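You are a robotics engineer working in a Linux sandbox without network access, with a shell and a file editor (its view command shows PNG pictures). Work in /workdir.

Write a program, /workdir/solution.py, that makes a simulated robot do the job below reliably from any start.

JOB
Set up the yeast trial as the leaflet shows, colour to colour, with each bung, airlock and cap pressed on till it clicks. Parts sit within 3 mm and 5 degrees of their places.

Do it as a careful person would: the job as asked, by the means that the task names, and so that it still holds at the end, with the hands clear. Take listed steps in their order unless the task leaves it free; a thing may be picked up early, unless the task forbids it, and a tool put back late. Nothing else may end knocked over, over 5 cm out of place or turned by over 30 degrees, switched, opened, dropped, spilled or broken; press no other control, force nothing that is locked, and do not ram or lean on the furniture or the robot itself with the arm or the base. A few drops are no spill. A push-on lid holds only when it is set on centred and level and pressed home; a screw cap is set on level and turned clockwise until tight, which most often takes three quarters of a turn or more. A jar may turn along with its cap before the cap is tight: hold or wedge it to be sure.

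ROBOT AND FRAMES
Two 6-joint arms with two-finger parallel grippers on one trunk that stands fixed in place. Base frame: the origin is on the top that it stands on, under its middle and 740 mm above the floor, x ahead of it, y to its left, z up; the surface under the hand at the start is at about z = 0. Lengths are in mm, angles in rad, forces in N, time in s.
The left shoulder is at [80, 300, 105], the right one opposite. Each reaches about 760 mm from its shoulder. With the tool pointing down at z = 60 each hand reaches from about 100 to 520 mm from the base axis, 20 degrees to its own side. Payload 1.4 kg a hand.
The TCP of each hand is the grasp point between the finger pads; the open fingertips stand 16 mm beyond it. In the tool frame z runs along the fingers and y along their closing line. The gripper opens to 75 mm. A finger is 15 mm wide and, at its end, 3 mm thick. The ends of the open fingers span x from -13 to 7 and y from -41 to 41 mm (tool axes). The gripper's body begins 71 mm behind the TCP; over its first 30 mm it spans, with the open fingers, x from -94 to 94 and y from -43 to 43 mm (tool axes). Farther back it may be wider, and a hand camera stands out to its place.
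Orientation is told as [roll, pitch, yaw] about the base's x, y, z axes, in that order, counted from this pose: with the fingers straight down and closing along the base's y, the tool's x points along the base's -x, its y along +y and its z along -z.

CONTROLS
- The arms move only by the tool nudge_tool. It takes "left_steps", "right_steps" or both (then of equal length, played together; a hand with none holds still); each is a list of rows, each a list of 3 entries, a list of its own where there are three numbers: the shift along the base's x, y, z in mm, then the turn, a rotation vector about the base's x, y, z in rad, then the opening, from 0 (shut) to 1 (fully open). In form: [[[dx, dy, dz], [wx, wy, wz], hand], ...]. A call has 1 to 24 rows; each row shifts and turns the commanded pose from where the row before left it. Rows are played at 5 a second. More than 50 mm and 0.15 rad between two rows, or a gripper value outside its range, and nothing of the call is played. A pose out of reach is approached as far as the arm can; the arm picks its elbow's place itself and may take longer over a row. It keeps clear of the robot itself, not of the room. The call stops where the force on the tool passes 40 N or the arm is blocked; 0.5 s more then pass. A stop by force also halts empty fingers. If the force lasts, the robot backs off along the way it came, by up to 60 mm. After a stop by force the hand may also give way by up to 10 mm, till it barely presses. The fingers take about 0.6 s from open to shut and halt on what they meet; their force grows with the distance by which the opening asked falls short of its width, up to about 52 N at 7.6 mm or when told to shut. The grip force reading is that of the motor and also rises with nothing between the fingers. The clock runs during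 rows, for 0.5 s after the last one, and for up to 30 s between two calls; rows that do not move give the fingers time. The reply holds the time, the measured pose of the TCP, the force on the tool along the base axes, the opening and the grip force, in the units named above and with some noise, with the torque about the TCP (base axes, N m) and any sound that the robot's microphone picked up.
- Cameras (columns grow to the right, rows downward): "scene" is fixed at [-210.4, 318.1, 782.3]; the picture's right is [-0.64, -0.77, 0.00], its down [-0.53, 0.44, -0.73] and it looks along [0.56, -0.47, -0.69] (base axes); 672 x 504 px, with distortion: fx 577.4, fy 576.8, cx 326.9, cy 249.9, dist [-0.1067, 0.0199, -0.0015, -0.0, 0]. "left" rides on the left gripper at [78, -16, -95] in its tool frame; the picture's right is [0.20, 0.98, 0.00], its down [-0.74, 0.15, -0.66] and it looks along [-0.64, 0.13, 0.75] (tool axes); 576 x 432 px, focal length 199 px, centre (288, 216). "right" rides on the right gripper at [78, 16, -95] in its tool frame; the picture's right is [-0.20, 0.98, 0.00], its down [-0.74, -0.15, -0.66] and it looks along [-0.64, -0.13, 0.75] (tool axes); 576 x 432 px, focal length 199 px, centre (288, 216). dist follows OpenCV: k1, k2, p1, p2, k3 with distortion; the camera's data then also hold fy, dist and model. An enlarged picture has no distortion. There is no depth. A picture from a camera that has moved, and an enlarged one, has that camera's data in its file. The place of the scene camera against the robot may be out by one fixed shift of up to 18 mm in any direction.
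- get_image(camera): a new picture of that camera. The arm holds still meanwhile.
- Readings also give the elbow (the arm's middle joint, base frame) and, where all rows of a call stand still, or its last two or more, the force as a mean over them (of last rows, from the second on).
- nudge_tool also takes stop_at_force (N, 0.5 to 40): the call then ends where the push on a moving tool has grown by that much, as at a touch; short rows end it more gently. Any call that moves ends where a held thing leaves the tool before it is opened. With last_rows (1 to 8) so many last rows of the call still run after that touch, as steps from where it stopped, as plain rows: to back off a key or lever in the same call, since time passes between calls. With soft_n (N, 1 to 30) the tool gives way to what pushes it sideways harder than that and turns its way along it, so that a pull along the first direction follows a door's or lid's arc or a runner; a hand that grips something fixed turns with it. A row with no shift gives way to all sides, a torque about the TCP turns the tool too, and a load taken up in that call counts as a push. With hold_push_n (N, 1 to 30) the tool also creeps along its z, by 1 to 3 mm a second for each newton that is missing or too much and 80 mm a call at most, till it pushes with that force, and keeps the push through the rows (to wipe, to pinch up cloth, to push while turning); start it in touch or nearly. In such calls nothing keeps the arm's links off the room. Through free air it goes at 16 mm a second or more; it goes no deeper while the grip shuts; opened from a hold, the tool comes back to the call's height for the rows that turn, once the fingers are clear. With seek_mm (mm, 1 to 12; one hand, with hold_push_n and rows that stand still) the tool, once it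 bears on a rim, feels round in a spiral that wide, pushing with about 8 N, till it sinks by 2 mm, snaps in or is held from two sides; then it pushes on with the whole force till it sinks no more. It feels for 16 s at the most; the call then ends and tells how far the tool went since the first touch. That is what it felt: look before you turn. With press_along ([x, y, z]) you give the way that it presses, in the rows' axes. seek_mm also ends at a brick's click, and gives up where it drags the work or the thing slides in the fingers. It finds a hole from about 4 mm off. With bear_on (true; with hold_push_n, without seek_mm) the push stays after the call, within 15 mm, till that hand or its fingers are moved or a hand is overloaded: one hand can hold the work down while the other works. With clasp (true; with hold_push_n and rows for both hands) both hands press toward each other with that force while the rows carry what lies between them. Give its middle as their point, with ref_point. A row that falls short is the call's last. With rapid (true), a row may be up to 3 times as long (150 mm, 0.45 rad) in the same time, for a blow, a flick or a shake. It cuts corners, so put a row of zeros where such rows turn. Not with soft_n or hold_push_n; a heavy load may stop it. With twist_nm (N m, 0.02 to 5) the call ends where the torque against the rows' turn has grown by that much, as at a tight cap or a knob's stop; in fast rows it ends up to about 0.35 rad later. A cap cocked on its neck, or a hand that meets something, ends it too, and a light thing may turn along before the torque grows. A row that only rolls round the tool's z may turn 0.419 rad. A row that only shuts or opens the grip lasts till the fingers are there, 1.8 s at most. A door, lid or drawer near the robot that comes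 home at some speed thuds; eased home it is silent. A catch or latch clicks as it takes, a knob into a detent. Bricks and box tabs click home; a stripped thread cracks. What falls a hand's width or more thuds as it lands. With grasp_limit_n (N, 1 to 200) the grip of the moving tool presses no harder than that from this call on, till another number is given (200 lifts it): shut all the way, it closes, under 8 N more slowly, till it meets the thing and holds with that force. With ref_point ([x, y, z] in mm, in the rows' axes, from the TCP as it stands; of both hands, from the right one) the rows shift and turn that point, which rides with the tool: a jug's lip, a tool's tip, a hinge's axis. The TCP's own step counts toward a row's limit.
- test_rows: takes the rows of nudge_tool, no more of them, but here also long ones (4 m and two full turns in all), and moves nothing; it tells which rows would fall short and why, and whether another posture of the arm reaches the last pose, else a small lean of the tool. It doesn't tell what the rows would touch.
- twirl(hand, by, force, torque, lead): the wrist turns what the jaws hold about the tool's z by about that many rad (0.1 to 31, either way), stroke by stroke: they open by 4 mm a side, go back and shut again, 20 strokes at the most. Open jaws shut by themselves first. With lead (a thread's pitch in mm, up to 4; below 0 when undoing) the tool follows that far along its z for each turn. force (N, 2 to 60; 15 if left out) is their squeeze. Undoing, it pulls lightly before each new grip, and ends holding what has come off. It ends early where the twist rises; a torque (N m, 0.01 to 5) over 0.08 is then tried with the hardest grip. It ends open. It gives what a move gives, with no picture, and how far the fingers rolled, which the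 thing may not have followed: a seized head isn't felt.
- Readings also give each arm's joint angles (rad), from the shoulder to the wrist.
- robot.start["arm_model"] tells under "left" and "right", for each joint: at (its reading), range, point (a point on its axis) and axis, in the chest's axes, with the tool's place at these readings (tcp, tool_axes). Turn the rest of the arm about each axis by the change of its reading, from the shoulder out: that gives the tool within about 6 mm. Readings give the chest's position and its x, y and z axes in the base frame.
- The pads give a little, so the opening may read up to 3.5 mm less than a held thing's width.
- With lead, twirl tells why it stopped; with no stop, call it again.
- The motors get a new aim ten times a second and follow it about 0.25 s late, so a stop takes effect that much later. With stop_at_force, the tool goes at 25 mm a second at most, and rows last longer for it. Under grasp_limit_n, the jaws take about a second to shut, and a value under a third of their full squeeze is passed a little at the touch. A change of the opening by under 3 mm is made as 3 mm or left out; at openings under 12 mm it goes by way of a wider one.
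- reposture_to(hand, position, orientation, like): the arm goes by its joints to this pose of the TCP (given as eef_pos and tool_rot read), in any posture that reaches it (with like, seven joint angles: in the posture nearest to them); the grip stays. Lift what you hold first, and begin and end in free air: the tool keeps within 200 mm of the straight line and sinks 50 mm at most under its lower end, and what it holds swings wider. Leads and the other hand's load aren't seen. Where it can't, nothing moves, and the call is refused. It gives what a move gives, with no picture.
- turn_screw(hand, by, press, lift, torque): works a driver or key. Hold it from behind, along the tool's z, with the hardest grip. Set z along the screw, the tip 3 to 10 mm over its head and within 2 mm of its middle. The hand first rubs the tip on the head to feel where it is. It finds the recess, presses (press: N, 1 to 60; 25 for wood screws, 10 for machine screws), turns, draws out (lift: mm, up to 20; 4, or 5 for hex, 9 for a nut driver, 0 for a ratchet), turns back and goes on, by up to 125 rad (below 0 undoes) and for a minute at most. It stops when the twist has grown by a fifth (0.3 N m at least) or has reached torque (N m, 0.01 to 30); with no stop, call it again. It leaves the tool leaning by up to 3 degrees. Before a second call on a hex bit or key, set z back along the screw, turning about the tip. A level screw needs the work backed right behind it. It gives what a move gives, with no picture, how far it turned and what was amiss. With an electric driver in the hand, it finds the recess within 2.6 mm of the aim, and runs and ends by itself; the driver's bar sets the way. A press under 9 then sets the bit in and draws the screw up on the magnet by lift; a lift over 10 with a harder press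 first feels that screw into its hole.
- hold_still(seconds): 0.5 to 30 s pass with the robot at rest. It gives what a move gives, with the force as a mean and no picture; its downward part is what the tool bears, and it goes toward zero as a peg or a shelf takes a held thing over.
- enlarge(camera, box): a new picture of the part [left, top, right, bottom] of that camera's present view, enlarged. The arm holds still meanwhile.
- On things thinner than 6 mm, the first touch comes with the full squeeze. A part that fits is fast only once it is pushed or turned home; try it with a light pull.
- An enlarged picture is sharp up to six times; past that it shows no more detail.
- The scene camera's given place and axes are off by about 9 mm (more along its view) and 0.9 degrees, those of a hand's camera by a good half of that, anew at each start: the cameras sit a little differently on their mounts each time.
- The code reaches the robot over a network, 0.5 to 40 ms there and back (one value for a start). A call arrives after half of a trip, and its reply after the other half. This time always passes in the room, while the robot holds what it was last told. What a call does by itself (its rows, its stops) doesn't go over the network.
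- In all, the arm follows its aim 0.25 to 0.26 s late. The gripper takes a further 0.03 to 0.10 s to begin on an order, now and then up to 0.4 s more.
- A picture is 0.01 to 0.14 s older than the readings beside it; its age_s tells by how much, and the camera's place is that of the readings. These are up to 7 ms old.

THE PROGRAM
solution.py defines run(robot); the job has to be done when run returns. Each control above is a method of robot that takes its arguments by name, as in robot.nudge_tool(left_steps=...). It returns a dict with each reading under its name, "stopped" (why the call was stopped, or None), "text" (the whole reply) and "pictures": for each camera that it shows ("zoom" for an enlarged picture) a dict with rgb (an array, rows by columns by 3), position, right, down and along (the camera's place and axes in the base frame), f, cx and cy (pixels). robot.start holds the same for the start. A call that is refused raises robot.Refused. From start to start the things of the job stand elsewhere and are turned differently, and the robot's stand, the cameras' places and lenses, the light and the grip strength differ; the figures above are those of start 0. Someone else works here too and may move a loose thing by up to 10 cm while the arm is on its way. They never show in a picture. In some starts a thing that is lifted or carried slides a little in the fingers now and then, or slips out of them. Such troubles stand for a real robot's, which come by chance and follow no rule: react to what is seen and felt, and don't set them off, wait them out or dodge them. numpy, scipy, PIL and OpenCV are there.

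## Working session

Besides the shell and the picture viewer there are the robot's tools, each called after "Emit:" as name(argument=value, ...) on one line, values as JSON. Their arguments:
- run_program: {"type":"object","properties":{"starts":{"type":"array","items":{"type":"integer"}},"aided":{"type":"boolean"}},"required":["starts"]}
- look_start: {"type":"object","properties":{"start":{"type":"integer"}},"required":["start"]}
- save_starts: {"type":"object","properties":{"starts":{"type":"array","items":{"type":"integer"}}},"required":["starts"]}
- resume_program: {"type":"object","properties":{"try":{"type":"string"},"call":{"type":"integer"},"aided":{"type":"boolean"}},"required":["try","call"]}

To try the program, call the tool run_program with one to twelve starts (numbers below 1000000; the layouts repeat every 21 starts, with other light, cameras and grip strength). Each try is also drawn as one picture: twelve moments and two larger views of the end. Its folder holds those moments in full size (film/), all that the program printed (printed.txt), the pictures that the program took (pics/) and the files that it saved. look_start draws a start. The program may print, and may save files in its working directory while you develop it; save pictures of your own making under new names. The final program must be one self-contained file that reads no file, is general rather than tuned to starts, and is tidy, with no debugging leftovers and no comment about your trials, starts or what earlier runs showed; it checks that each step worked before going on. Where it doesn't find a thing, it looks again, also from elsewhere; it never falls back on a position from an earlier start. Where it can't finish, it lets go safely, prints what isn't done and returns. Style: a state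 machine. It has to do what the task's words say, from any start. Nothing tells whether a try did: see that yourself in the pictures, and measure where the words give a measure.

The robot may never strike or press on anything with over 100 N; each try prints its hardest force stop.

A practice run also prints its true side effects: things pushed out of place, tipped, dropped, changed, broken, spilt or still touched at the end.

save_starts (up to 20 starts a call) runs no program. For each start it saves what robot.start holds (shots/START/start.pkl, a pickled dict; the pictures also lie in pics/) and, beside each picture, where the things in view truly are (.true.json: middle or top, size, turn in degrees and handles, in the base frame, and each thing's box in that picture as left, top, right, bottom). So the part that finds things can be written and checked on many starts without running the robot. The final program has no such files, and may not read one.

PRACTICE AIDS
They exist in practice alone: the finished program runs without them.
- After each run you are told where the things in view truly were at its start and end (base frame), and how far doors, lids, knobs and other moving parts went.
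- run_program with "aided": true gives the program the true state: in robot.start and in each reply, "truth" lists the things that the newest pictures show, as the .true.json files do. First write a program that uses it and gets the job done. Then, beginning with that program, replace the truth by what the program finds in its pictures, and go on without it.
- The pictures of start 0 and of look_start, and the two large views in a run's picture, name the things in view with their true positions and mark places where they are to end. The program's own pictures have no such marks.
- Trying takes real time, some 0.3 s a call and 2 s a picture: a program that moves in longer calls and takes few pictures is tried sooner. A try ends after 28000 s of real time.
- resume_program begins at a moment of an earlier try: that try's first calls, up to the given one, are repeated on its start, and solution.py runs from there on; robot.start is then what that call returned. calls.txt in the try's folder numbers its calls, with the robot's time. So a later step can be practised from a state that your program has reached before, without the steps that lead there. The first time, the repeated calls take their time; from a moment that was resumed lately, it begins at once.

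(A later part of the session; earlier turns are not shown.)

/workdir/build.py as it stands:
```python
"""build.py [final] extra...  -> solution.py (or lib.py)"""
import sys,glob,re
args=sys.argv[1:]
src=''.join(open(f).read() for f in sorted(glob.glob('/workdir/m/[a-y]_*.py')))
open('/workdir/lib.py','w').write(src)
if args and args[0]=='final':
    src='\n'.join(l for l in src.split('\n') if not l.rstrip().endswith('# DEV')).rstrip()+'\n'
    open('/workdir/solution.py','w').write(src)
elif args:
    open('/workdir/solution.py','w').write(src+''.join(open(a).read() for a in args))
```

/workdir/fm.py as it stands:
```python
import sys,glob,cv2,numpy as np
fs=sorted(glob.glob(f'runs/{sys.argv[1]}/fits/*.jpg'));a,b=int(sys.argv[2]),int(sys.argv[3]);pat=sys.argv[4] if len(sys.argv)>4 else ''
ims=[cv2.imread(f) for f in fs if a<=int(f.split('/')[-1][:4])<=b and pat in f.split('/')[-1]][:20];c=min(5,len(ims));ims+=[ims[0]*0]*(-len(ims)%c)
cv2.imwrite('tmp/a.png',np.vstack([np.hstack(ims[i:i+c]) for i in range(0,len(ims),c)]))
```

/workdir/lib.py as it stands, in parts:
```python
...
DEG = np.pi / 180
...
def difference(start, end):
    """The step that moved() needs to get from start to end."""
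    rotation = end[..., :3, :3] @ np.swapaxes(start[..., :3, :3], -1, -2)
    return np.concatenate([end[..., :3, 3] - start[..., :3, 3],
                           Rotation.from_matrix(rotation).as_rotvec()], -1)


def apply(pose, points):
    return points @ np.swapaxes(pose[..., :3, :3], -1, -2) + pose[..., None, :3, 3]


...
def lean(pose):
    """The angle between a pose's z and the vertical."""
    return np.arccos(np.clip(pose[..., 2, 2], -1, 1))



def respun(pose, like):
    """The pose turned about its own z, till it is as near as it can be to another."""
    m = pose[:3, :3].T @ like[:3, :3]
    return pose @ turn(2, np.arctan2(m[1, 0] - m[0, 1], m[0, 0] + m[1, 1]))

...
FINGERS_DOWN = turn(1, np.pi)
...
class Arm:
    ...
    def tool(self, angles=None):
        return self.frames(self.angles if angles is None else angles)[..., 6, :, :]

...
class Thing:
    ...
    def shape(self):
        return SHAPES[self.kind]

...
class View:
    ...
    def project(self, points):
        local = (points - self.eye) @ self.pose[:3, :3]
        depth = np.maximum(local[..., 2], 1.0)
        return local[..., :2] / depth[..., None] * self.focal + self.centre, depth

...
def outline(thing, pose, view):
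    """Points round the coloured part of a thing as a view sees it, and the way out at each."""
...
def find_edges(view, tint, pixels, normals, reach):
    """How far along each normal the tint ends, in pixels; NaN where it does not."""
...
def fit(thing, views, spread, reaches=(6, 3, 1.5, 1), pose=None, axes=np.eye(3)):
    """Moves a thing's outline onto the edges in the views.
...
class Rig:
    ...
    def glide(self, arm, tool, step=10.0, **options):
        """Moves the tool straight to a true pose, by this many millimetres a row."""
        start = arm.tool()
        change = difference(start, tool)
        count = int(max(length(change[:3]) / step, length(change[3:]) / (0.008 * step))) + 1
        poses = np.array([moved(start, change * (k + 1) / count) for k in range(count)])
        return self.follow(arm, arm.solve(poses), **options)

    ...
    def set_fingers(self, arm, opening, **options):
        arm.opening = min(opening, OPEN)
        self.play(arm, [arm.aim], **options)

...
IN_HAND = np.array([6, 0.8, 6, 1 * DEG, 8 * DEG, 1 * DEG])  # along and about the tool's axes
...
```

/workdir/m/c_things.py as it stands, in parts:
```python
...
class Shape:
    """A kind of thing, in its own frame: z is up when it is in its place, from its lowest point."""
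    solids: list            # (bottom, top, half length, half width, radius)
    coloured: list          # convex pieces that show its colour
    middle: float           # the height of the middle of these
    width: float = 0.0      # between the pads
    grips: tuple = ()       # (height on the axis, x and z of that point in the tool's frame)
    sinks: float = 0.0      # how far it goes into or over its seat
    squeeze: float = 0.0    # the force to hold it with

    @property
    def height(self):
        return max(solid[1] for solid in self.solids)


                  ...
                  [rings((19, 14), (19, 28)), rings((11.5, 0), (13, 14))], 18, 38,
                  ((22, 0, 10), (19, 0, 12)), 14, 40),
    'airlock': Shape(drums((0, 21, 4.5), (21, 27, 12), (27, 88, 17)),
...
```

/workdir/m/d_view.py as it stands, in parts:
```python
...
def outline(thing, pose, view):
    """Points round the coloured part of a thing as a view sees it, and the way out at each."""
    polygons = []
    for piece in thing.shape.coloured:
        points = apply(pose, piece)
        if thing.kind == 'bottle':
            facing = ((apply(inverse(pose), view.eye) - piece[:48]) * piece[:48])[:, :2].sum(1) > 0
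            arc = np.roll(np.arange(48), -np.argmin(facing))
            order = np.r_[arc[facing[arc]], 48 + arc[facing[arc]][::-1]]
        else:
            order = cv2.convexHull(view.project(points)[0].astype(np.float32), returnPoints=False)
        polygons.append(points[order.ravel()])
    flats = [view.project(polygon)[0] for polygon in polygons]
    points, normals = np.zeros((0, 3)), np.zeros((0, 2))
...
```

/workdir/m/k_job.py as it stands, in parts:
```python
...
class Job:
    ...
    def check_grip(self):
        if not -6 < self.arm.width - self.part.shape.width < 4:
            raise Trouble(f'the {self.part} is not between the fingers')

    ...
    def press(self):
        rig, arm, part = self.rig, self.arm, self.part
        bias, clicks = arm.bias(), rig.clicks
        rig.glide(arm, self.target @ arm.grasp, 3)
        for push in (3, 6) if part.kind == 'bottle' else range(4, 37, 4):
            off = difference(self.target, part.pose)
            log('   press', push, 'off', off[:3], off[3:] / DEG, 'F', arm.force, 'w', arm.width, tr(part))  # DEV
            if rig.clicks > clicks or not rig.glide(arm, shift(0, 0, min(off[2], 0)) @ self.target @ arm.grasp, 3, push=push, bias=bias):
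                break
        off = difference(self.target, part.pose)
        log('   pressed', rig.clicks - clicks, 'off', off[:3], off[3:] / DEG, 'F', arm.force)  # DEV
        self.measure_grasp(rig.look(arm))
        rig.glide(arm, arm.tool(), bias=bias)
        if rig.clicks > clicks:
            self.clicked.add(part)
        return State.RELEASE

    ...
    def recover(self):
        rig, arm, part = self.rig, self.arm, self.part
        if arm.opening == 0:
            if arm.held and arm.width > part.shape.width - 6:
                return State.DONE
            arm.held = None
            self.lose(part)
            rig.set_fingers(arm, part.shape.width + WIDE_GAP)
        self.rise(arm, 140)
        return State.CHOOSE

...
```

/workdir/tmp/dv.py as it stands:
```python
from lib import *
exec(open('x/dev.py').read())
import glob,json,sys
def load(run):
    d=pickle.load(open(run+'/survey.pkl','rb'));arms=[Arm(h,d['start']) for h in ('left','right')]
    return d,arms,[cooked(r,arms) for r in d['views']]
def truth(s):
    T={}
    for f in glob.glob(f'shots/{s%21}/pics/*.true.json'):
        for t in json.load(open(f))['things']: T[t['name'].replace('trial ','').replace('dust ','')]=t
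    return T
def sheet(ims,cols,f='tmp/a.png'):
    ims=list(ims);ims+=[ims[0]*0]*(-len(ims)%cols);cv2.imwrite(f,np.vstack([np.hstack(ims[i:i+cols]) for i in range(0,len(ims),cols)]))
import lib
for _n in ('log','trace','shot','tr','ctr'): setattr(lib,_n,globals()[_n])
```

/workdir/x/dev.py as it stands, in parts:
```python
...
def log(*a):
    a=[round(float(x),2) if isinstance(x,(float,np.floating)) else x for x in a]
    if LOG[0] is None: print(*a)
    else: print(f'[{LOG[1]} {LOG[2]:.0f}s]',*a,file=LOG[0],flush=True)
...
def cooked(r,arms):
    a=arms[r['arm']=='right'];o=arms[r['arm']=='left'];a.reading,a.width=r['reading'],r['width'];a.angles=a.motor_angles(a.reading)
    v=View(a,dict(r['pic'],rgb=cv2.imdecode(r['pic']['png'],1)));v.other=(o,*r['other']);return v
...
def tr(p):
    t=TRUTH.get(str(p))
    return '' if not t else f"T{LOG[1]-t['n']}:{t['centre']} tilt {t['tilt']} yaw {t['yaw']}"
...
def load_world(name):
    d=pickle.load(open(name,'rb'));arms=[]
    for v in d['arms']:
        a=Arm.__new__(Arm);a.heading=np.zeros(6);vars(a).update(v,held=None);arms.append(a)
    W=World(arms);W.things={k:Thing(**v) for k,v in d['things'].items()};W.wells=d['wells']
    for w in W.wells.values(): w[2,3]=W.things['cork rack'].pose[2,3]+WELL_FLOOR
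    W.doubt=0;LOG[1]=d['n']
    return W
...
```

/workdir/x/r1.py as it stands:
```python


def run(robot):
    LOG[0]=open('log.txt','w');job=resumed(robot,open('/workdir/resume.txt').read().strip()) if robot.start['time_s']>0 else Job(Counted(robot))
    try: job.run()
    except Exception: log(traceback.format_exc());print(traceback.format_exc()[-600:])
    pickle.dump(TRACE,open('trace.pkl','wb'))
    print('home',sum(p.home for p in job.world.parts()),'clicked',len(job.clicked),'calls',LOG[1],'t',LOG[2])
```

```bash
cd /workdir; cat runs/016_start1/log.txt | cut -c1-150 | grep -v "^.\{0,12\} [A-Z_]* [a-z]* [a-z]*$" | grep -E "STOP|TROUB|grip|found|move|SOUND|pressed|bung" | head -60; ls runs/016_start1/film | head -20
```

```text
[101 0s]    move blue bottle right seat 3.54 tilt 20.0 [71.4  9.2  3.7 57.6  0.1  4. ]
[114 239s]    grip 33.9 50.9 [0.  0.8 2.9]
[136 256s]    pressed 0 off [-0.9 -1.7  0.2] [-0.1 -0.1  0.7] F [0.3 0.5 5.1]
[144 260s]    move red bottle left seat 3.76 tilt 20.0 [ 10.5  38.2 -36.5  70.5   0.   -0.6]
[155 274s]    grip 34.6 50.4 [-2.9 -0.7  0.6]
[183 296s]    pressed 0 off [-2.   0.9 -0.7] [ 0.2  0.  -0.1] F [-2.8  1.4  3.6]
[191 300s]    move yellow bottle left seat 4.16 tilt 30.0 [-28.7  40.4 -38.1  61.3 -10.8  17.3]
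[207 312s]    grip 34.6 51.0 [ 2.6 -1.1  2. ]
[226 326s]    pressed 0 off [-1.7  0.   1.4] [-0.1  0.1 -0.3] F [-1.8  2.5  0.5]
[234 330s]    move red bung left seat 4.24 tilt 20.0 [-13.3  21.4  10.4  46.6 -14.6  43.7]
[238 335s]    measure red bung 1.0 [437.1 196.4  13.8] lean 0.0 d [ 1.3 -0.3 -0.1] T0:[423.0, 197.0, 14.0] tilt 0 yaw -18.0
[241 336s]    measure red bung 1.0 [436.8 194.6  13.9] lean 0.0 d [-0.3 -1.7  0.1] T0:[423.0, 197.0, 14.0] tilt 0 yaw -18.0
[245 340s]    grip 30.4 28.2 [ 0.5 -0.2 -0.1]
[245 340s] TROUBLE the red bung is not between the fingers
[256 362s] red True [('bung', 436.0, 198.0, 18.0, 0.56)]
[256 362s]    found red bung [436.  197.7  14.4] lean 0.0 T0:[423.0, 196.0, 14.0] tilt 0 yaw -18.0
[256 362s]    move red bung left seat 4.21 tilt 20.0 [-13.2  21.3  10.4  46.7 -14.7  43.9]
[261 372s]    measure red bung 1.0 [436.5 196.9  14.1] lean 0.0 d [ 0.6 -0.9 -0.2] T0:[423.0, 196.0, 14.0] tilt 0 yaw -18.0
[264 373s]    measure red bung 1.0 [435.7 194.4  13.5] lean 0.0 d [-0.9 -2.4 -0.7] T0:[423.0, 196.0, 14.0] tilt 0 yaw -18.0
[269 379s]    grip 29.7 35.7 [ 1.  -0.2  0. ]
[269 379s] TROUBLE the red bung is not between the fingers
[281 402s] red True [('bung', 437.0, 197.0, 17.0, 0.79)]
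[281 402s]    found red bung [437.1 197.   12.8] lean 0.0 T0:[423.0, 196.0, 14.0] tilt 0 yaw -18.0
[281 402s]    move red bung left seat 4.22 tilt 20.0 [-13.3  21.7  10.3  46.4 -14.7  43.8]
[285 408s]    measure red bung 1.0 [436.2 196.2  13.9] lean 0.0 d [-0.9 -0.8  1.1] T0:[423.0, 196.0, 14.0] tilt 0 yaw -18.0
[288 410s]    measure red bung 1.0 [435.6 193.6  13.3] lean 0.0 d [-0.6 -2.6 -0.6] T0:[423.0, 196.0, 14.0] tilt 0 yaw -18.0
[291 414s]    grip 30.4 26.7 [-0.6 -0.1  1.1]
[291 414s] TROUBLE the red bung is not between the fingers
[302 434s] red True [('bung', 435.0, 196.0, 19.0, 0.9)]
[302 434s]    found red bung [435.2 195.9  14.6] lean 0.0 T0:[422.0, 196.0, 14.0] tilt 0 yaw -19.0
[302 434s]    move red bung left seat 4.27 tilt 20.0 [-13.5  21.2  10.5  46.6 -14.6  43.6]
[306 438s]    measure red bung 1.0 [435.9 195.7  14. ] lean 0.0 d [ 0.8 -0.2 -0.6] T0:[422.0, 196.0, 14.0] tilt 0 yaw -19.0
[309 440s]    measure red bung 1.0 [435.8 193.4  13.6] lean 0.0 d [-0.1 -2.3 -0.5] T0:[422.0, 196.0, 14.0] tilt 0 yaw -19.0
[311 443s]    grip 29.4 33.9 [0.2 0.5 0.7]
[311 443s] TROUBLE the red bung is not between the fingers
[322 465s] red True [('bung', 438.0, 195.0, 18.0, 0.55)]
[322 465s]    found red bung [437.9 195.   14.2] lean 0.0 T0:[423.0, 196.0, 14.0] tilt 0 yaw -19.0
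[322 465s]    move red bung left seat 4.23 tilt 20.0 [-13.5  21.8   9.7  46.8 -14.6  43.5]
[326 472s]    measure red bung 1.0 [436.9 195.6  13.6] lean 0.0 d [-1.   0.6 -0.6] T0:[423.0, 196.0, 14.0] tilt 0 yaw -19.0
[330 474s]    measure red bung 1.0 [436.6 194.8  14.4] lean 0.0 d [-0.2 -0.9  0.8] T0:[423.0, 196.0, 14.0] tilt 0 yaw -19.0
[334 478s]    grip 30.1 36.6 [ 1.2 -0.3 -0.1]
[334 478s] TROUBLE the red bung is not between the fingers
[344 494s] red True [('bung', 438.0, 196.0, 18.0, 0.78)]
[344 494s]    found red bung [437.8 196.3  13.7] lean 0.0 T0:[423.0, 195.0, 14.0] tilt 0 yaw -20.0
[344 494s]    move red bung left seat 4.21 tilt 20.0 [-13.3  21.8   9.9  46.7 -14.6  43.7]
[349 503s]    measure red bung 1.0 [436.7 194.2  14.4] lean 0.0 d [-1.1 -2.1  0.8] T0:[423.0, 195.0, 14.0] tilt 0 yaw -20.0
[352 504s]    measure red bung 1.0 [436.7 193.   13.9] lean 0.0 d [-0.  -1.2 -0.6] T0:[423.0, 195.0, 14.0] tilt 0 yaw -20.0
[357 510s]    grip 29.4 34.6 [1.5 0.  0.1]
[357 510s] TROUBLE the red bung is not between the fingers
[369 534s] red True [('bung', 436.0, 195.0, 19.0, 0.78)]
[369 534s]    found red bung [435.8 195.1  14.5] lean 0.0 T0:[423.0, 195.0, 14.0] tilt 0 yaw -20.0
[369 534s]    move red bung left seat 4.26 tilt 20.0 [-13.6  21.4  10.3  46.6 -14.6  43.5]
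[373 539s]    measure red bung 1.0 [436.2 195.   13.9] lean 0.0 d [ 0.4 -0.1 -0.7] T0:[423.0, 195.0, 14.0] tilt 0 yaw -20.0
[376 540s]    measure red bung 1.0 [436.3 192.5  13.5] lean 0.0 d [ 0.1 -2.4 -0.4] T0:[423.0, 195.0, 14.0] tilt 0 yaw -20.0
[379 544s]    grip 29.4 33.8 [ 1.8 -0.3 -0.1]
[379 544s] TROUBLE the red bung is not between the fingers
[401 584s] red True [('bung', 436.0, 195.0, 18.0, 0.81)]
[401 584s]    found red bung [435.7 194.9  14.5] lean 0.0 T0:[424.0, 195.0, 14.0] tilt 0 yaw -20.0
[401 584s]    move red bung left seat 4.27 tilt 20.0 [-13.6  21.4  10.3  46.6 -14.6  43.5]
[405 589s]    measure red bung 1.0 [437.9 194.5  13.7] lean 0.0 d [ 2.2 -0.4 -0.7] T0:[424.0, 195.0, 14.0] tilt 0 yaw -20.0
00_219s.png
01_246s.png
02_274s.png
03_305s.png
04_339s.png
05_377s.png
06_426s.png
07_473s.png
08_533s.png
09_594s.png
10_660s.png
11_719s.png
```

```bash
cd /workdir && ls runs/016_start1 | head -20; sed -n '1,2p;99,103p;232,236p' runs/016_start1/calls.txt; sed -i 's/(19, 0, 12)), 14, 40)/(19, 0, 12)), 14, 25)/' m/c_things.py; sed -i 's/if not -6 < self.arm.width/if not -12 < self.arm.width/; s/arm.width > part.shape.width - 6/arm.width > part.shape.width - 12/' m/k_job.py; echo /workdir/runs/016_start1/state234.pkl > resume.txt; python3 build.py x/dev.py x/r1.py
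```

```text
calls.txt
film
film.png
fits
log.txt
pics
printed.txt
solution.py
state144.pkl
state191.pkl
state234.pkl
trace.pkl
1 3.0 s nudge_tool
2 5.9 s nudge_tool
99 218.7 s nudge_tool
100 218.7 s get_image
101 219.8 s hold_still
102 225.8 s nudge_tool
103 227.5 s nudge_tool
232 329.7 s get_image
233 329.8 s enlarge
234 329.9 s enlarge
235 333.9 s nudge_tool
236 334.6 s nudge_tool
```

Emit:
resume_program(try="016_start1", call=234, aided=true)

```text
start 1: the program ran to its end; ended at 344 s after 15 calls; force stops 0; side effects: al bung red is still touched; picture: runs/017_start1/film.png
truly, at the start (base frame, mm): red trial bottle middle [516.0, 386.0, 64.0], turned -146.0 degrees; yellow trial bottle middle [497.0, 33.0, 64.0], turned -107.0 degrees; blue trial bottle middle [170.0, 42.0, 64.0], turned 61.0 degrees; red bung middle [423.0, 197.0, 14.0], turned -18.0 degrees; red airlock middle [379.0, -209.0, 17.0], turned -94.0 degrees; red dust cap middle [217.0, -69.0, 8.0], turned 32.0 degrees; yellow bung middle [320.0, 320.0, 14.0], turned 117.0 degrees; yellow airlock middle [226.0, -321.0, 17.0], turned 173.0 degrees; yellow dust cap middle [492.0, -137.0, 8.0], turned -133.0 degrees; blue bung middle [241.0, 343.0, 14.0], turned 56.0 degrees; blue airlock middle [372.0, -285.0, 17.0], turned -60.0 degrees; blue dust cap middle [578.0, -441.0, 8.0], turned -72.0 degrees; airlock stand middle [450.0, -290.0, 14.0], turned -90.0 degrees; leaflet middle [650.0, -23.0, 133.0], turned -90.0 degrees
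truly, at the end (base frame, mm): red trial bottle middle [369.0, 96.0, 72.0], turned 173.0 degrees; yellow trial bottle middle [368.0, 2.0, 72.0], turned -137.0 degrees; blue trial bottle middle [369.0, -96.0, 72.0], turned 32.0 degrees; red bung middle [417.0, 203.0, 62.0], turned -18.0 degrees; red airlock middle [379.0, -209.0, 17.0], turned -94.0 degrees; red dust cap middle [217.0, -69.0, 8.0], turned 32.0 degrees; yellow bung middle [320.0, 320.0, 14.0], turned 117.0 degrees; yellow airlock middle [226.0, -321.0, 17.0], turned 173.0 degrees; yellow dust cap middle [492.0, -137.0, 8.0], turned -133.0 degrees; blue bung middle [241.0, 343.0, 14.0], turned 56.0 degrees; blue airlock middle [372.0, -285.0, 17.0], turned -60.0 degrees; blue dust cap middle [578.0, -441.0, 8.0], turned -72.0 degrees; leaflet middle [650.0, -23.0, 133.0], turned -90.0 degrees
home 3 clicked 0 calls 249 t 343.6
```

```bash
cd /workdir && cat runs/017_start1/log.txt | cut -c1-150; python3 fm.py 017_start1 0 999; python3 - <<'E'
import cv2,glob,numpy as np
fs=sorted(glob.glob('/workdir/runs/017_start1/pics/*.png'))[-2:];a=cv2.imread('/workdir/tmp/a.png')
cv2.imwrite('/workdir/tmp/a.png',np.hstack([a]+[cv2.resize(cv2.imread(f),(400,300)) for f in fs]))
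E
```

```text
[235 0s] SURVEY 
[235 0s] CHOOSE 
[235 0s]    move red bung left seat 4.24 tilt 20.0 [-13.3  21.4  10.4  46.6 -14.6  43.7]
[235 0s] APPROACH red bung
[237 336s]    settle [0.4 1.1 0.3] [ 0.5 -0.1  0.2] 0 [0.4 1.1 0.3] [ 0.5 -0.1  0.2]
[239 336s]    measure red bung 1.0 [436.8 196.3  14. ] lean 0.0 d [ 1.  -0.3  0.1] T0:[423.0, 197.0, 14.0] tilt 0 yaw -18.0
[240 337s]    settle [ 1.1 -0.2 -1.5] [-0.2 -0.2  0. ] 0 [ 1.1 -0.2 -1.5] [-0.2 -0.2  0. ]
[242 337s]    measure red bung 1.0 [436.5 194.9  13.5] lean 0.0 d [-0.3 -1.4 -0.5] T0:[423.0, 197.0, 14.0] tilt 0 yaw -18.0
[242 337s] GRIP red bung
[245 340s]    settle [-1.6  0.2  0.5] [-0.2  0.1 -0. ] 2 [-0.8  0.2 -1.4] [-0.1  0.5  0.1]
[246 342s]    grip 32.5 21.0 [ 2.5 -0.2 -0. ]
[249 344s]    measure red bung 0.53 [437.  197.   57.5] lean 5.3 d [ 5.9 -7.4 -4.4] T0:[417.0, 203.0, 62.0] tilt 0 yaw -18.0
[249 344s] CARRY red bung
[249 344s] TROUBLE the red bung cannot be put down the way it is held
[249 344s] RECOVER red bung
```

View /workdir/tmp/a.png

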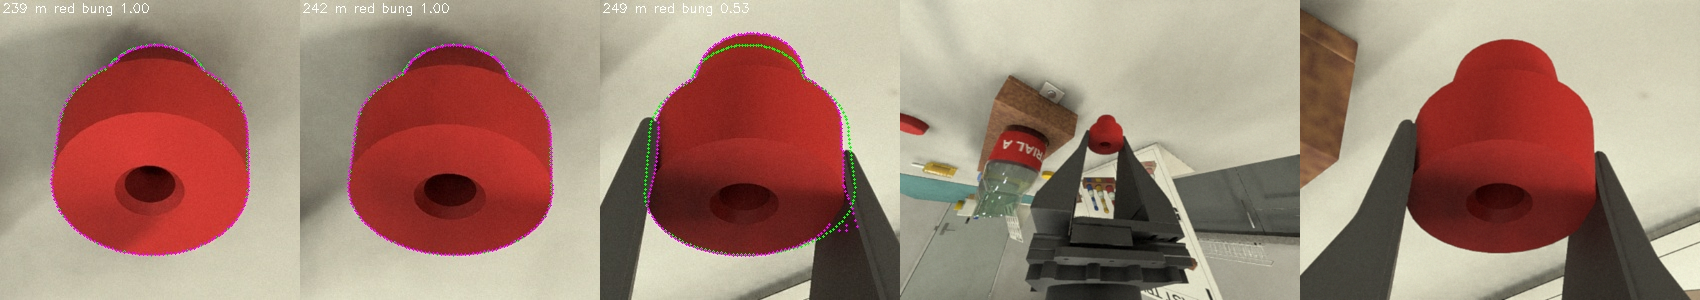

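```bash
cd /workdir && cat >> tmp/dv.py <<'E'
def fitfile(run,pat,state=None):
    W=load_world(state or open('resume.txt').read().strip());out=[]
    for f in sorted(glob.glob(f'runs/{run}/fits/{pat}.pkl')):
        d=pickle.load(open(f,'rb'));t=Thing(d['kind'],d['colour'],d['prior']);V=[cooked(r,W.arms) for r in d['views']]
        d['n']=int(f.split('/')[-1][:4]);d['tool']=V[0].arm.tool();out.append((d,t,V))
    return W,out
E
cat > tmp/q1.py <<'E'
from dv import *
W,F=fitfile('017_start1','0249*');d,t,V=F[0];a=V[0].arm;a.held=t
t.pose=respun(t.pose,d['tool']@FINGERS_DOWN);base=[p.copy() for p in t.shape.coloured];ims=[]
print(V[-1].opening)
for sy in (.84,.87,.9,.93):
  for sx,sz in ((1,1),(1.03,1),(1.06,1),(1.09,1),(1.03,1.03),(1.06,1.06)):
    t.shape.coloured=[(p-(0,0,14))*(sx,sy,sz)+(0,0,14) for p in base]
    pose,sc=fit(t,V[-1:],IN_HAND,(5,3,1.5,1,1),axes=d['tool'][:3,:3])
    P,N=outline(t,pose,V[-1]);px,dep=V[-1].project(P);o=find_edges(V[-1],'red',px,N,20)*dep/V[-1].focal
    print(sy,sx,sz,round(sc,2),np.nanmean(np.abs(o)).round(2),difference(t.pose,pose)[:3]@d['tool'][:3,:3],(lean(pose)/DEG).round(1))
E
./py tmp/q1.py
```

```text
31.8
0.84 1 1 0.95 0.22 [ 0.3 -0.4 -1.8] 0.8
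0.84 1.03 1 0.88 0.23 [ 0.2 -0.4 -1.5] 1.9
0.84 1.06 1 0.86 0.27 [ 0.1 -0.4 -1.3] 3.1
0.84 1.09 1 0.86 0.31 [ 0.2 -0.4 -1.2] 4.2
0.84 1.03 1.03 0.87 0.33 [-0.8 -0.1  0.1] 1.1
0.84 1.06 1.06 0.74 0.46 [-0.3  0.1  0.4] 2.8
0.87 1 1 0.91 0.18 [-0.7 -0.1 -0.5] 0.9
0.87 1.03 1 0.96 0.18 [-1.1 -0.   0.2] 0.1
0.87 1.06 1 0.95 0.19 [-1.3  0.   0.7] 1.3
0.87 1.09 1 0.92 0.22 [-1.4  0.1  1. ] 2.5
0.87 1.03 1.03 0.95 0.2 [-2.1  0.3  1.8] 0.6
0.87 1.06 1.06 0.87 0.28 [-3.1  0.6  3.6] 1.2
0.9 1 1 0.87 0.32 [-1.7  0.1  0.9] 1.3
0.9 1.03 1 0.88 0.26 [-2.1  0.2  1.5] 0.5
0.9 1.06 1 0.88 0.24 [-2.4  0.4  2.1] 0.3
0.9 1.09 1 0.89 0.25 [-2.7  0.5  2.7] 1.0
0.9 1.03 1.03 0.89 0.19 [-3.   0.5  3.1] 0.9
0.9 1.06 1.06 0.95 0.18 [-4.5  1.   5.4] 0.6
0.93 1 1 0.73 0.48 [-2.9  0.3  2.2] 2.1
0.93 1.03 1 0.8 0.43 [-3.2  0.5  3. ] 1.3
0.93 1.06 1 0.79 0.41 [-3.5  0.6  3.5] 0.7
0.93 1.09 1 0.85 0.38 [-3.8  0.7  4.1] 0.5
0.93 1.03 1.03 0.86 0.36 [-3.9  0.7  4.3] 1.3
0.93 1.06 1.06 0.89 0.21 [-5.4  1.2  6.6] 0.9
```

```bash
cd /workdir && python3 - <<'E'
p='m/d_view.py';s=open(p).read()
s=s.replace("""    polygons = []
    for piece in thing.shape.coloured:
        points = apply(pose, piece)
""","""    polygons, squash = [], np.eye(3)
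    if thing is view.arm.held and thing.shape.soft:
        across = view.arm.grasp[:3, 1]
        squash -= np.outer(across, across) * max(0, 1 - (view.opening + 0.6) / thing.shape.width)
    for piece in thing.shape.coloured:
        points = apply(pose, piece @ squash)
""")
open(p,'w').write(s)
p='m/c_things.py';s=open(p).read()
s=s.replace("    squeeze: float = 0.0    # the force to hold it with\n","    squeeze: float = 0.0    # the force to hold it with\n    soft: bool = False      # whether it gives between the fingers\n")
s=s.replace("14, 25)","14, 9, True)").replace("12, 20)","12, 8, True)").replace("18, 40)","18, 30)")
open(p,'w').write(s)
p='m/k_job.py';s=open(p).read()
s=s.replace("""        rig.glide(arm, self.target @ arm.grasp, 3)
""","""        rig.glide(arm, self.target @ arm.grasp, 3)
        log('   in', difference(self.target, part.pose)[:3], 'F', arm.force, 'w', arm.width, tr(part))  # DEV
        if part.kind != 'bottle':
            rig.set_fingers(arm, 0, grasp_limit_n=30)
""")
open(p,'w').write(s)
E
python3 build.py x/dev.py x/r1.py
```

```text
(no output)
```

Emit:
resume_program(try="016_start1", call=234, aided=true)

```text
start 1: the program ran to its end; ended at 671 s after 311 calls; force stops 0; side effects: al lock red is still touched; picture: runs/018_start1/film.png
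truly, at the start (base frame, mm): red trial bottle middle [516.0, 386.0, 64.0], turned -146.0 degrees; yellow trial bottle middle [497.0, 33.0, 64.0], turned -107.0 degrees; blue trial bottle middle [170.0, 42.0, 64.0], turned 61.0 degrees; red bung middle [423.0, 197.0, 14.0], turned -18.0 degrees; red airlock middle [379.0, -209.0, 17.0], turned -94.0 degrees; red dust cap middle [217.0, -69.0, 8.0], turned 32.0 degrees; yellow bung middle [320.0, 320.0, 14.0], turned 117.0 degrees; yellow airlock middle [226.0, -321.0, 17.0], turned 173.0 degrees; yellow dust cap middle [492.0, -137.0, 8.0], turned -133.0 degrees; blue bung middle [241.0, 343.0, 14.0], turned 56.0 degrees; blue airlock middle [372.0, -285.0, 17.0], turned -60.0 degrees; blue dust cap middle [578.0, -441.0, 8.0], turned -72.0 degrees; airlock stand middle [450.0, -290.0, 14.0], turned -90.0 degrees; leaflet middle [650.0, -23.0, 133.0], turned -90.0 degrees
truly, at the end (base frame, mm): red trial bottle middle [369.0, 96.0, 72.0], turned 175.0 degrees; yellow trial bottle middle [369.0, 2.0, 72.0], turned -138.0 degrees; blue trial bottle middle [370.0, -94.0, 72.0], turned 26.0 degrees; red bung middle [369.0, 95.0, 141.0], turned -5.0 degrees; red airlock middle [379.0, -207.0, 19.0], turned -90.0 degrees; yellow bung middle [370.0, 1.0, 136.0], turned 107.0 degrees; yellow airlock middle [462.0, -38.0, 17.0], turned -171.0 degrees; yellow dust cap middle [492.0, -137.0, 8.0], turned -133.0 degrees; blue bung middle [370.0, -95.0, 141.0], turned -88.0 degrees; blue airlock middle [365.0, -89.0, 174.0], turned 18.0 degrees; blue dust cap middle [578.0, -441.0, 8.0], turned -72.0 degrees; airlock stand middle [450.0, -290.0, 14.0], turned -90.0 degrees; leaflet middle [650.0, -23.0, 133.0], turned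 -90.0 degrees
home 8 clicked 0 calls 545 t 671.5
```

```bash
cd /workdir; cat runs/018_start1/log.txt | cut -c1-150 | grep -v "^.\{0,12\} [A-Z_]* [a-z]* [a-z]*$" | grep -v settle | sed 's/ yaw.*//' | head -66
```

```text
[235 0s] SURVEY 
[235 0s] CHOOSE 
[235 0s]    move red bung left seat 4.24 tilt 20.0 [-13.3  21.4  10.4  46.6 -14.6  43.7]
[239 336s]    measure red bung 1.0 [436.9 196.4  14.4] lean 0.0 d [ 1.1 -0.3  0.5] T0:[423.0, 197.0, 14.0] tilt 0
[242 337s]    measure red bung 1.0 [436.5 194.3  13.6] lean 0.0 d [-0.5 -2.1 -0.8] T0:[423.0, 197.0, 14.0] tilt 0
[246 342s]    grip 35.0 8.2 [ 0.5  0.  -0.1]
[249 344s]    measure red bung 0.95 [429.9 202.6  62.6] lean 0.8 d [-0.1  0.3  1.4] T0:[416.0, 203.0, 62.0] tilt 1
[249 344s]    stance 3.4 [-32.9  15.   -8.7  67.    1.6  -3.7]
[253 348s]    measure red bung 0.94 [381.3  96.7 163.2] lean 0.3 d [0.5 0.2 0. ] T0:[367.0, 96.0, 163.0] tilt 1
[254 348s]    measure red bottle 0.83 [382.6  97.3  70.2] lean 0.0 d [ 2.   1.5 -0.8] T0:[369.0, 96.0, 72.0] tilt 0
[258 350s]    measure red bung 0.89 [384.5  96.5 154.1] lean 0.6 d [ 0.2 -0.   0.1] T0:[370.0, 96.0, 154.0] tilt 1
[259 350s]    measure red bottle 0.83 [383.3  96.7  70. ] lean 0.0 d [ 2.6  0.8 -1.1] T0:[369.0, 96.0, 72.0] tilt 0
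[264 355s]    in [ 2.3 -0.7  8.2] F [ 0.7 -1.2 10. ] w 37.4 T0:[371.0, 97.0, 144.0] tilt 11
[265 355s]    press 4 off [ 2.6 -1.4  7.8] [-0.2 -1.7 -0.3] F [-1.3  0.6  7.1] w 36.8 T0:[371.0, 97.0, 144.0] tilt 11
[266 356s]    press 8 off [ 2.2 -1.   6.7] [-0.2 -1.4 -0.2] F [-0.1 -0.6 13.1] w 36.8 T0:[370.0, 97.0, 143.0] tilt 12
[267 358s]    press 12 off [ 2.1 -0.4  5. ] [-0.2 -1.4 -0.1] F [-0.7 -0.6 16.2] w 36.8 T0:[370.0, 97.0, 142.0] tilt 11
[268 358s]    press 16 off [ 2.2 -0.4  4.5] [-0.  -1.1 -0.2] F [-2.5  1.6 17.5] w 36.8 T0:[370.0, 97.0, 142.0] tilt 12
[269 360s]    press 20 off [ 2.4 -0.1  3.7] [-0.  -0.9 -0.1] F [-3.   0.7 19.9] w 36.8 T0:[370.0, 96.0, 141.0] tilt 12
[270 360s]    press 24 off [1.9 0.4 2.1] [ 0.2 -0.8 -0. ] F [-2.4  0.2 22. ] w 36.8 T0:[370.0, 96.0, 141.0] tilt 12
[271 361s]    press 28 off [1.7 0.  0.3] [ 0.3 -0.6 -0.1] F [-1.5  0.8 22.7] w 36.8 T0:[370.0, 96.0, 140.0] tilt 12
[272 362s]    press 32 off [ 1.2  0.7 -1.1] [ 0.3 -0.3 -0.1] F [-1.9  0.1 23.5] w 36.8 T0:[370.0, 96.0, 140.0] tilt 13
[273 363s]    press 36 off [ 0.5 -0.2 -4. ] [ 0.6 -0.  -0.2] F [-0.9  0.5 24.1] w 36.8 T0:[370.0, 96.0, 140.0] tilt 13
[274 363s]    pressed 0 off [ 1.2  0.6 -5.2] [ 0.5 -0.2 -0. ] F [-2.   0.6 31.3]
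[276 363s]    measure red bung 0.62 [381.9  98.7 131.1] lean 13.5 d [-5.2  3.3  2.7] T0:[370.0, 96.0, 139.0] tilt 12
[281 367s]    measure red bung 0.74 [381.8  95.2 141.4] lean 0.6 d [-1.5 -1.3  7.4] T0:[369.0, 95.0, 141.0] tilt 1
[282 367s]    measure red bottle 0.81 [382.2  95.2  70.5] lean 0.0 d [ 1.5 -0.7 -0.5] T0:[369.0, 96.0, 72.0] tilt 0
[282 367s]    move yellow bung left seat 4.27 tilt 20.0 [  7.3  -2.8  39.   42.5 -14.5  44.5]
[286 371s]    measure yellow bung 1.0 [333.9 320.3  13.8] lean 0.0 d [ 1.2 -0.4 -0.1] T0:[320.0, 320.0, 14.0] tilt 0
[289 373s]    measure yellow bung 1.0 [334.4 319.3  14.2] lean 0.0 d [ 0.5 -1.   0.4] T0:[320.0, 320.0, 14.0] tilt 0
[292 378s]    grip 33.2 6.0 [0.6 0.3 0.3]
[295 379s]    measure yellow bung 0.83 [326.4 324.4  64.9] lean 1.5 d [-1.3  2.   1.3] T0:[314.0, 323.0, 63.0] tilt 1
[295 379s]    stance 4.0 [-43.4  29.2 -28.8  71.7  -0.4   5.8]
[300 386s]    measure yellow bung 0.77 [381.2   1.9 165.7] lean 0.6 d [0.3 0.1 0.3] T0:[370.0, 1.0, 163.0] tilt 3
[301 386s]    measure yellow bottle 0.93 [381.    1.4  71.4] lean 0.0 d [-0.3 -0.6  0.3] T0:[368.0, 2.0, 72.0] tilt 0
[304 387s]    measure yellow bung 0.8 [380.6   0.2 152.4] lean 0.5 d [ 0.4 -0.6 -0.6] T0:[369.0, -2.0, 150.0] tilt 2
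[305 387s]    measure yellow bottle 0.93 [381.7   1.6  71.2] lean 0.0 d [ 0.4 -0.4  0.2] T0:[368.0, 2.0, 72.0] tilt 0
[308 391s]    in [-0.7  0.3  2.7] F [0.8 0.3 2.9] w 34.6 T0:[369.0, 1.0, 137.0] tilt 2
[309 392s]    press 4 off [-1.1 -0.1  2.5] [-0.5  0.3 -0.1] F [ 0.7 -0.3  5. ] w 34.6 T0:[369.0, 1.0, 136.0] tilt 2
[310 393s]    press 8 off [-1.   0.2  1.8] [-0.3  0.3 -0.1] F [-1.1  1.   6.1] w 34.6 T0:[369.0, 1.0, 136.0] tilt 2
[311 393s]    press 12 off [-1.   0.3  1.5] [-0.2  0.5 -0.2] F [-2.1  2.3  8.5] w 34.6 T0:[369.0, 1.0, 136.0] tilt 2
[312 394s]    press 16 off [-1.1  0.3  1.1] [-0.2  0.5 -0.2] F [-0.9  0.5 14.5] w 34.6 T0:[369.0, 1.0, 136.0] tilt 2
[313 395s]    press 20 off [-0.8 -0.3 -0.2] [-0.3  0.3 -0.1] F [-3.   3.1 16.5] w 34.6 T0:[369.0, 1.0, 136.0] tilt 1
[314 396s]    press 24 off [-0.9 -0.3 -0.7] [-0.4  0.3 -0.1] F [-1.6  3.7 19.9] w 34.6 T0:[369.0, 0.0, 136.0] tilt 1
[315 396s]    press 28 off [-1.8 -1.1 -2.1] [-0.1  0.8 -0.3] F [-2.1  2.4 23.5] w 34.6 T0:[369.0, 0.0, 136.0] tilt 1
[316 397s]    press 32 off [-2.5  0.2 -6.1] [-0.   0.8 -0.2] F [-0.8  1.7 24.9] w 34.6 T0:[369.0, 0.0, 136.0] tilt 0
[317 398s]    press 36 off [-2.1 -0.1 -8.7] [-0.2  0.7 -0.2] F [-2.   1.8 32.3] w 34.6 T0:[369.0, 0.0, 136.0] tilt 0
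[318 399s]    pressed 0 off [-1.8 -0.3 -9.5] [-0.3  0.7 -0.1] F [-1.9  1.6 39.5]
[320 399s]    measure yellow bung 0.61 [377.3   3.8 128.5] lean 5.6 d [-3.6  3.3  2.8] T0:[370.0, 0.0, 136.0] tilt 0
[325 402s]    measure yellow bung 0.7 [382.    0.8 136.3] lean 0.8 d [ 0.5 -1.   1.1] T0:[369.0, 1.0, 136.0] tilt 0
[326 402s]    measure yellow bottle 0.92 [380.8   1.6  71.8] lean 0.0 d [-0.5 -0.3  0.7] T0:[369.0, 1.0, 72.0] tilt 0
[326 402s]    move blue bung left seat 4.93 tilt 30.0 [ -1.7 -17.4  51.7  53.8  29.7 -81.5]
[331 410s]    measure blue bung 1.0 [254.2 345.6  14.6] lean 0.0 d [0.2 1.8 0.3] T0:[241.0, 343.0, 14.0] tilt 0
[334 412s]    measure blue bung 1.0 [254.5 345.6  14.7] lean 0.0 d [ 0.3 -0.   0.1] T0:[241.0, 343.0, 14.0] tilt 0
[338 417s]    grip 33.6 5.1 [ 0.7 -0.5  0.1]
[341 419s]    measure blue bung 0.78 [250.7 331.9  65.3] lean 1.5 d [-1.1 -2.1  0.9] T0:[238.0, 332.0, 64.0] tilt 0
[341 419s]    stance 4.21 [-50.3  36.3 -37.1  62.3  -5.1   7.4]
[347 429s]    measure blue bung 0.86 [378.5 -97.5 165.4] lean 2.1 d [-2.7  0.2  1.5] T0:[369.0, -99.0, 163.0] tilt 1
[348 429s]    measure blue bottle 0.93 [380.  -97.6  71.5] lean 0.0 d [-0.9 -0.7  0.4] T0:[369.0, -96.0, 72.0] tilt 0
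[354 432s]    measure blue bung 0.84 [380.  -97.  155.3] lean 1.0 d [-0.2  0.7 -0.2] T0:[369.0, -100.0, 152.0] tilt 4
[355 432s]    measure blue bottle 0.94 [382.3 -96.7  71.3] lean 0.0 d [1.3 0.2 0.2] T0:[369.0, -96.0, 72.0] tilt 0
[363 439s]    in [ 4.9 -5.4 13.8] F [-1.7  2.9 14.3] w 35.0 T0:[378.0, -104.0, 149.0] tilt 7
[364 441s]    press 4 off [ 5.9 -6.  13.9] [-2.6 -1.8 -0.4] F [-2.6  3.9 10.9] w 34.6 T0:[378.0, -105.0, 150.0] tilt 7
[365 442s]    press 8 off [ 5.8 -7.6 13.1] [-2.4 -1.8 -0.6] F [-2.   3.5 16. ] w 34.6 T0:[379.0, -106.0, 150.0] tilt 7
[366 444s]    press 12 off [ 6.5 -8.8 12.3] [-2.7 -2.2 -0.5] F [-1.3  2.8 18.4] w 34.6 T0:[380.0, -107.0, 149.0] tilt 8
[367 446s]    press 16 off [  8.5 -10.   10.9] [-2.9 -2.5 -0.6] F [-1.1  4.4 19.2] w 34.6 T0:[382.0, -109.0, 149.0] tilt 8
[368 448s]    press 20 off [ 8.3 -9.4  8.2] [-2.5 -2.3 -0.4] F [-2.5  4.6 21.7] w 34.6 T0:[383.0, -110.0, 149.0] tilt 8
```

```bash
cd /workdir && cat runs/018_start1/log.txt | cut -c1-150 | grep -v "^.\{0,12\} [A-Z_]* [a-z]* [a-z]*$" | grep -v settle | sed 's/ yaw.*//' | tail -n +72 | grep -v "press [123][0-9] " | head -60; python3 fm.py 018_start1 249 360
```

```text
[375 455s]    measure blue bung 0.72 [ 390.2 -104.7  135.7] lean 2.6 d [-0.9  0.8  0.2] T0:[385.0, -110.0, 149.0] tilt 8
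[380 459s]    measure blue bung 0.35 [ 393.3 -106.4  142.8] lean 1.8 d [11.4 -9.7  7.5] T0:[381.0, -106.0, 146.0] tilt 17
[381 459s]    measure blue bottle 0.33 [384.7 -97.7  67.7] lean 0.0 d [ 3.7 -0.8 -3.4] T0:[375.0, -100.0, 75.0] tilt 8
[381 459s]    move yellow airlock right seat 5.42 tilt 90.0 [-7.6 -3.9 42.8 52.7 -0.3  2.5]
[387 472s]    measure yellow airlock 0.55 [ 242.4 -321.4   11.5] lean 90.0 d [ 4.  -0.1 -3.8] T0:[226.0, -321.0, 17.0] tilt 90
[390 473s]    measure yellow airlock 0.58 [ 244.3 -321.5   11.6] lean 90.0 d [ 1.9 -0.3  0.1] T0:[226.0, -321.0, 17.0] tilt 90
[394 478s]    grip 33.2 28.2 [ 1.7 -0.1  0.2]
[397 480s]    measure yellow airlock 0.62 [ 239.5 -320.9   62.4] lean 84.7 d [-1.3 -1.1 -4.8] T0:[223.0, -320.0, 68.0] tilt 91
[397 480s]    stance 4.33 [ 63.8   2.   36.  -26.8 -62.8  12.5]
[402 488s]    measure yellow airlock 0.59 [381.2   0.  205.4] lean 4.8 d [ 3.3 -1.9 -0.5] T0:[363.0, 1.0, 204.0] tilt 5
[403 488s]    measure yellow bung 0.69 [380.7   1.4 136.1] lean 0.2 d [-1.4  0.8 -0.2] T0:[369.0, 1.0, 136.0] tilt 0
[407 490s]    measure yellow airlock 0.59 [379.9   1.6 199.2] lean 1.1 d [ 1.3 -0.  -0. ] T0:[360.0, 3.0, 198.0] tilt 10
[408 490s]    measure yellow bung 0.56 [381.6   0.7 136.3] lean 0.5 d [-0.4  0.  -0. ] T0:[369.0, 1.0, 136.0] tilt 0
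[414 496s]    in [ 6.5  1.8 17.8] F [-0.9 -1.6  7.3] w 32.9 T0:[366.0, 1.0, 195.0] tilt 10
[415 497s]    press 4 off [ 6.6  1.9 17.8] [ 3.8 -2.8 -2.6] F [-1.9 -0.9  7.9] w 32.9 T0:[366.0, 1.0, 195.0] tilt 10
[416 498s]    press 8 off [ 6.9  1.8 17.4] [ 3.9 -2.9 -2.3] F [-1.7 -0.5  8.8] w 32.9 T0:[366.0, 1.0, 194.0] tilt 10
[424 511s]    pressed 0 off [9.9 3.4 6. ] [ 4.9 -3.2 -2.7] F [ 2.6 -2.  18.9]
[426 511s]    measure yellow airlock 0.59 [383.1   1.1 181.4] lean 7.0 d [-12.2   0.8  -0.6] T0:[370.0, 1.0, 193.0] tilt 13
[428 514s] SOUND heard: thud
[431 515s]    measure yellow airlock 0.0 [381.2   0.7 176.3] lean 0.5 d [0. 0. 0.] T0:[462.0, -38.0, 17.0] tilt 90
[432 515s]    measure yellow bung 0.84 [381.    1.7 136.3] lean 0.1 d [-1.2  1.1 -0. ] T0:[370.0, 1.0, 136.0] tilt 0
[432 515s]    move blue airlock right seat 7.62 tilt -50.0 [ -7.8  -8.1  52.4  13.6  23.2 -28.3]
[436 522s]    measure blue airlock 0.44 [ 389.6 -285.9   14.2] lean 90.0 d [ 7.  -4.2 -2.3] T0:[372.0, -285.0, 17.0] tilt 90
[439 523s]    measure blue airlock 0.48 [ 384.7 -284.7   17.3] lean 90.0 d [-6.8  4.9  3.1] T0:[372.0, -285.0, 17.0] tilt 90
[449 532s]    grip 32.9 27.7 [ 0.7 -0.5  0.5]
[452 534s]    measure blue airlock 0.54 [ 371.1 -291.8   61.4] lean 84.6 d [-0.7  2.4 -7.3] T0:[357.0, -291.0, 64.0] tilt 89
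[452 534s]    stance 5.8 [ 54.4  10.6   3.3  70.6 -45.5 -95.5]
[457 544s]    measure blue airlock 0.7 [ 393.8 -106.6  213.8] lean 3.8 d [ 3.8 -0.2 -0.3] T0:[377.0, -106.0, 216.0] tilt 3
[458 544s]    measure blue bung 0.05 [ 395.3 -106.   143.3] lean 1.8 d [2.1 0.3 0.5] T0:[381.0, -106.0, 146.0] tilt 17
[462 545s]    measure blue airlock 0.8 [ 389.2 -105.1  207.7] lean 1.2 d [-1.4  2.1  1.7] T0:[373.0, -105.0, 208.0] tilt 5
[463 545s]    measure blue bung 0.09 [ 393.4 -107.8  142.8] lean 1.8 d [ 0.1 -1.4  0.1] T0:[381.0, -106.0, 146.0] tilt 17
[465 548s]    in [ 5.  -1.2  9.5] F [-2.4  3.3  6.4] w 32.9 T0:[378.0, -106.0, 193.0] tilt 2
[466 549s]    press 4 off [ 5.4 -0.7  9.3] [-0.6 -2.6  0.2] F [-2.3  2.3  4.9] w 32.9 T0:[379.0, -105.0, 193.0] tilt 2
[467 550s]    press 8 off [ 5.3 -0.6  7.5] [-0.7 -2.5  0.3] F [-1.6  3.4  5.9] w 32.9 T0:[379.0, -105.0, 192.0] tilt 1
[474 557s] SOUND heard: snap
[475 558s]    pressed 0 off [  5.6  -4.4 -10.6] [-3.6 -2.4  0.6] F [-2.3  1.6 16.3]
[477 558s]    measure blue airlock 0.79 [ 391.3 -106.4  172.6] lean 2.0 d [-9.   3.5  0.4] T0:[381.0, -106.0, 177.0] tilt 3
[482 563s]    measure blue airlock 0.0 [ 390.6 -113.3  182.6] lean 1.9 d [-1.4 -6.7 -0.2] T0:[365.0, -89.0, 174.0] tilt 12
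[483 563s]    measure blue bung 0.02 [ 394.1 -108.   142.6] lean 1.8 d [ 0.8 -1.7 -0.1] T0:[370.0, -95.0, 141.0] tilt 12
[483 563s]    move red airlock right seat 8.66 tilt -60.0 [ 19.8  -0.2  41.4  21.9 -11.1  22.7]
[488 573s]    measure red airlock 0.41 [ 394.8 -206.9   13.4] lean 90.0 d [ 3.6  3.  -2.6] T0:[379.0, -209.0, 17.0] tilt 90
[491 575s]    measure red airlock 0.39 [ 393.  -209.    15.7] lean 90.0 d [-1.8 -3.8  2.4] T0:[379.0, -209.0, 17.0] tilt 90
[491 575s] TROUBLE the red airlock is not where it was
[500 592s] red True [('airlock', 380.0, -208.0, 17.0, 0.77)]
[500 592s] red False []
[500 592s]    found red airlock [ 391.6 -208.9   17. ] lean 90.0 T0:[379.0, -209.0, 17.0] tilt 90
[500 592s]    move red airlock right seat 8.54 tilt -60.0 [ 19.9  -0.1  41.1  22.4 -11.6  23.6]
[504 597s]    measure red airlock 0.43 [ 393.7 -207.2   14.6] lean 90.0 d [ 2.3  4.2 -2.4] T0:[379.0, -209.0, 17.0] tilt 90
[507 599s]    measure red airlock 0.36 [ 395.3 -213.5   13.2] lean 90.0 d [  1.  -13.1  -1.4] T0:[379.0, -209.0, 17.0] tilt 90
[507 599s] TROUBLE the red airlock is not where it was
[516 616s] red True [('airlock', 379.0, -207.0, 15.0, 0.82)]
[516 616s] red False []
[516 616s]    found red airlock [ 391.4 -208.3   15.1] lean 90.0 T0:[379.0, -209.0, 17.0] tilt 90
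[516 616s]    move red airlock right seat 8.76 tilt -60.0 [ 20.    0.1  41.4  21.9 -11.7  23.8]
[520 622s]    measure red airlock 0.44 [ 394.8 -207.5   13.5] lean 90.0 d [ 3.5  3.6 -1.6] T0:[379.0, -209.0, 17.0] tilt 90
[523 623s]    measure red airlock 0.34 [ 396.3 -213.7   12.6] lean 90.0 d [  0.9 -13.4  -0.9] T0:[379.0, -209.0, 17.0] tilt 90
[523 623s] TROUBLE the red airlock is not where it was
[533 647s] red True [('airlock', 378.0, -209.0, 18.0, 0.74)]
[533 647s] red False []
[533 647s]    found red airlock [ 389.7 -210.4   18.2] lean 90.0 T0:[379.0, -209.0, 17.0] tilt 90
```

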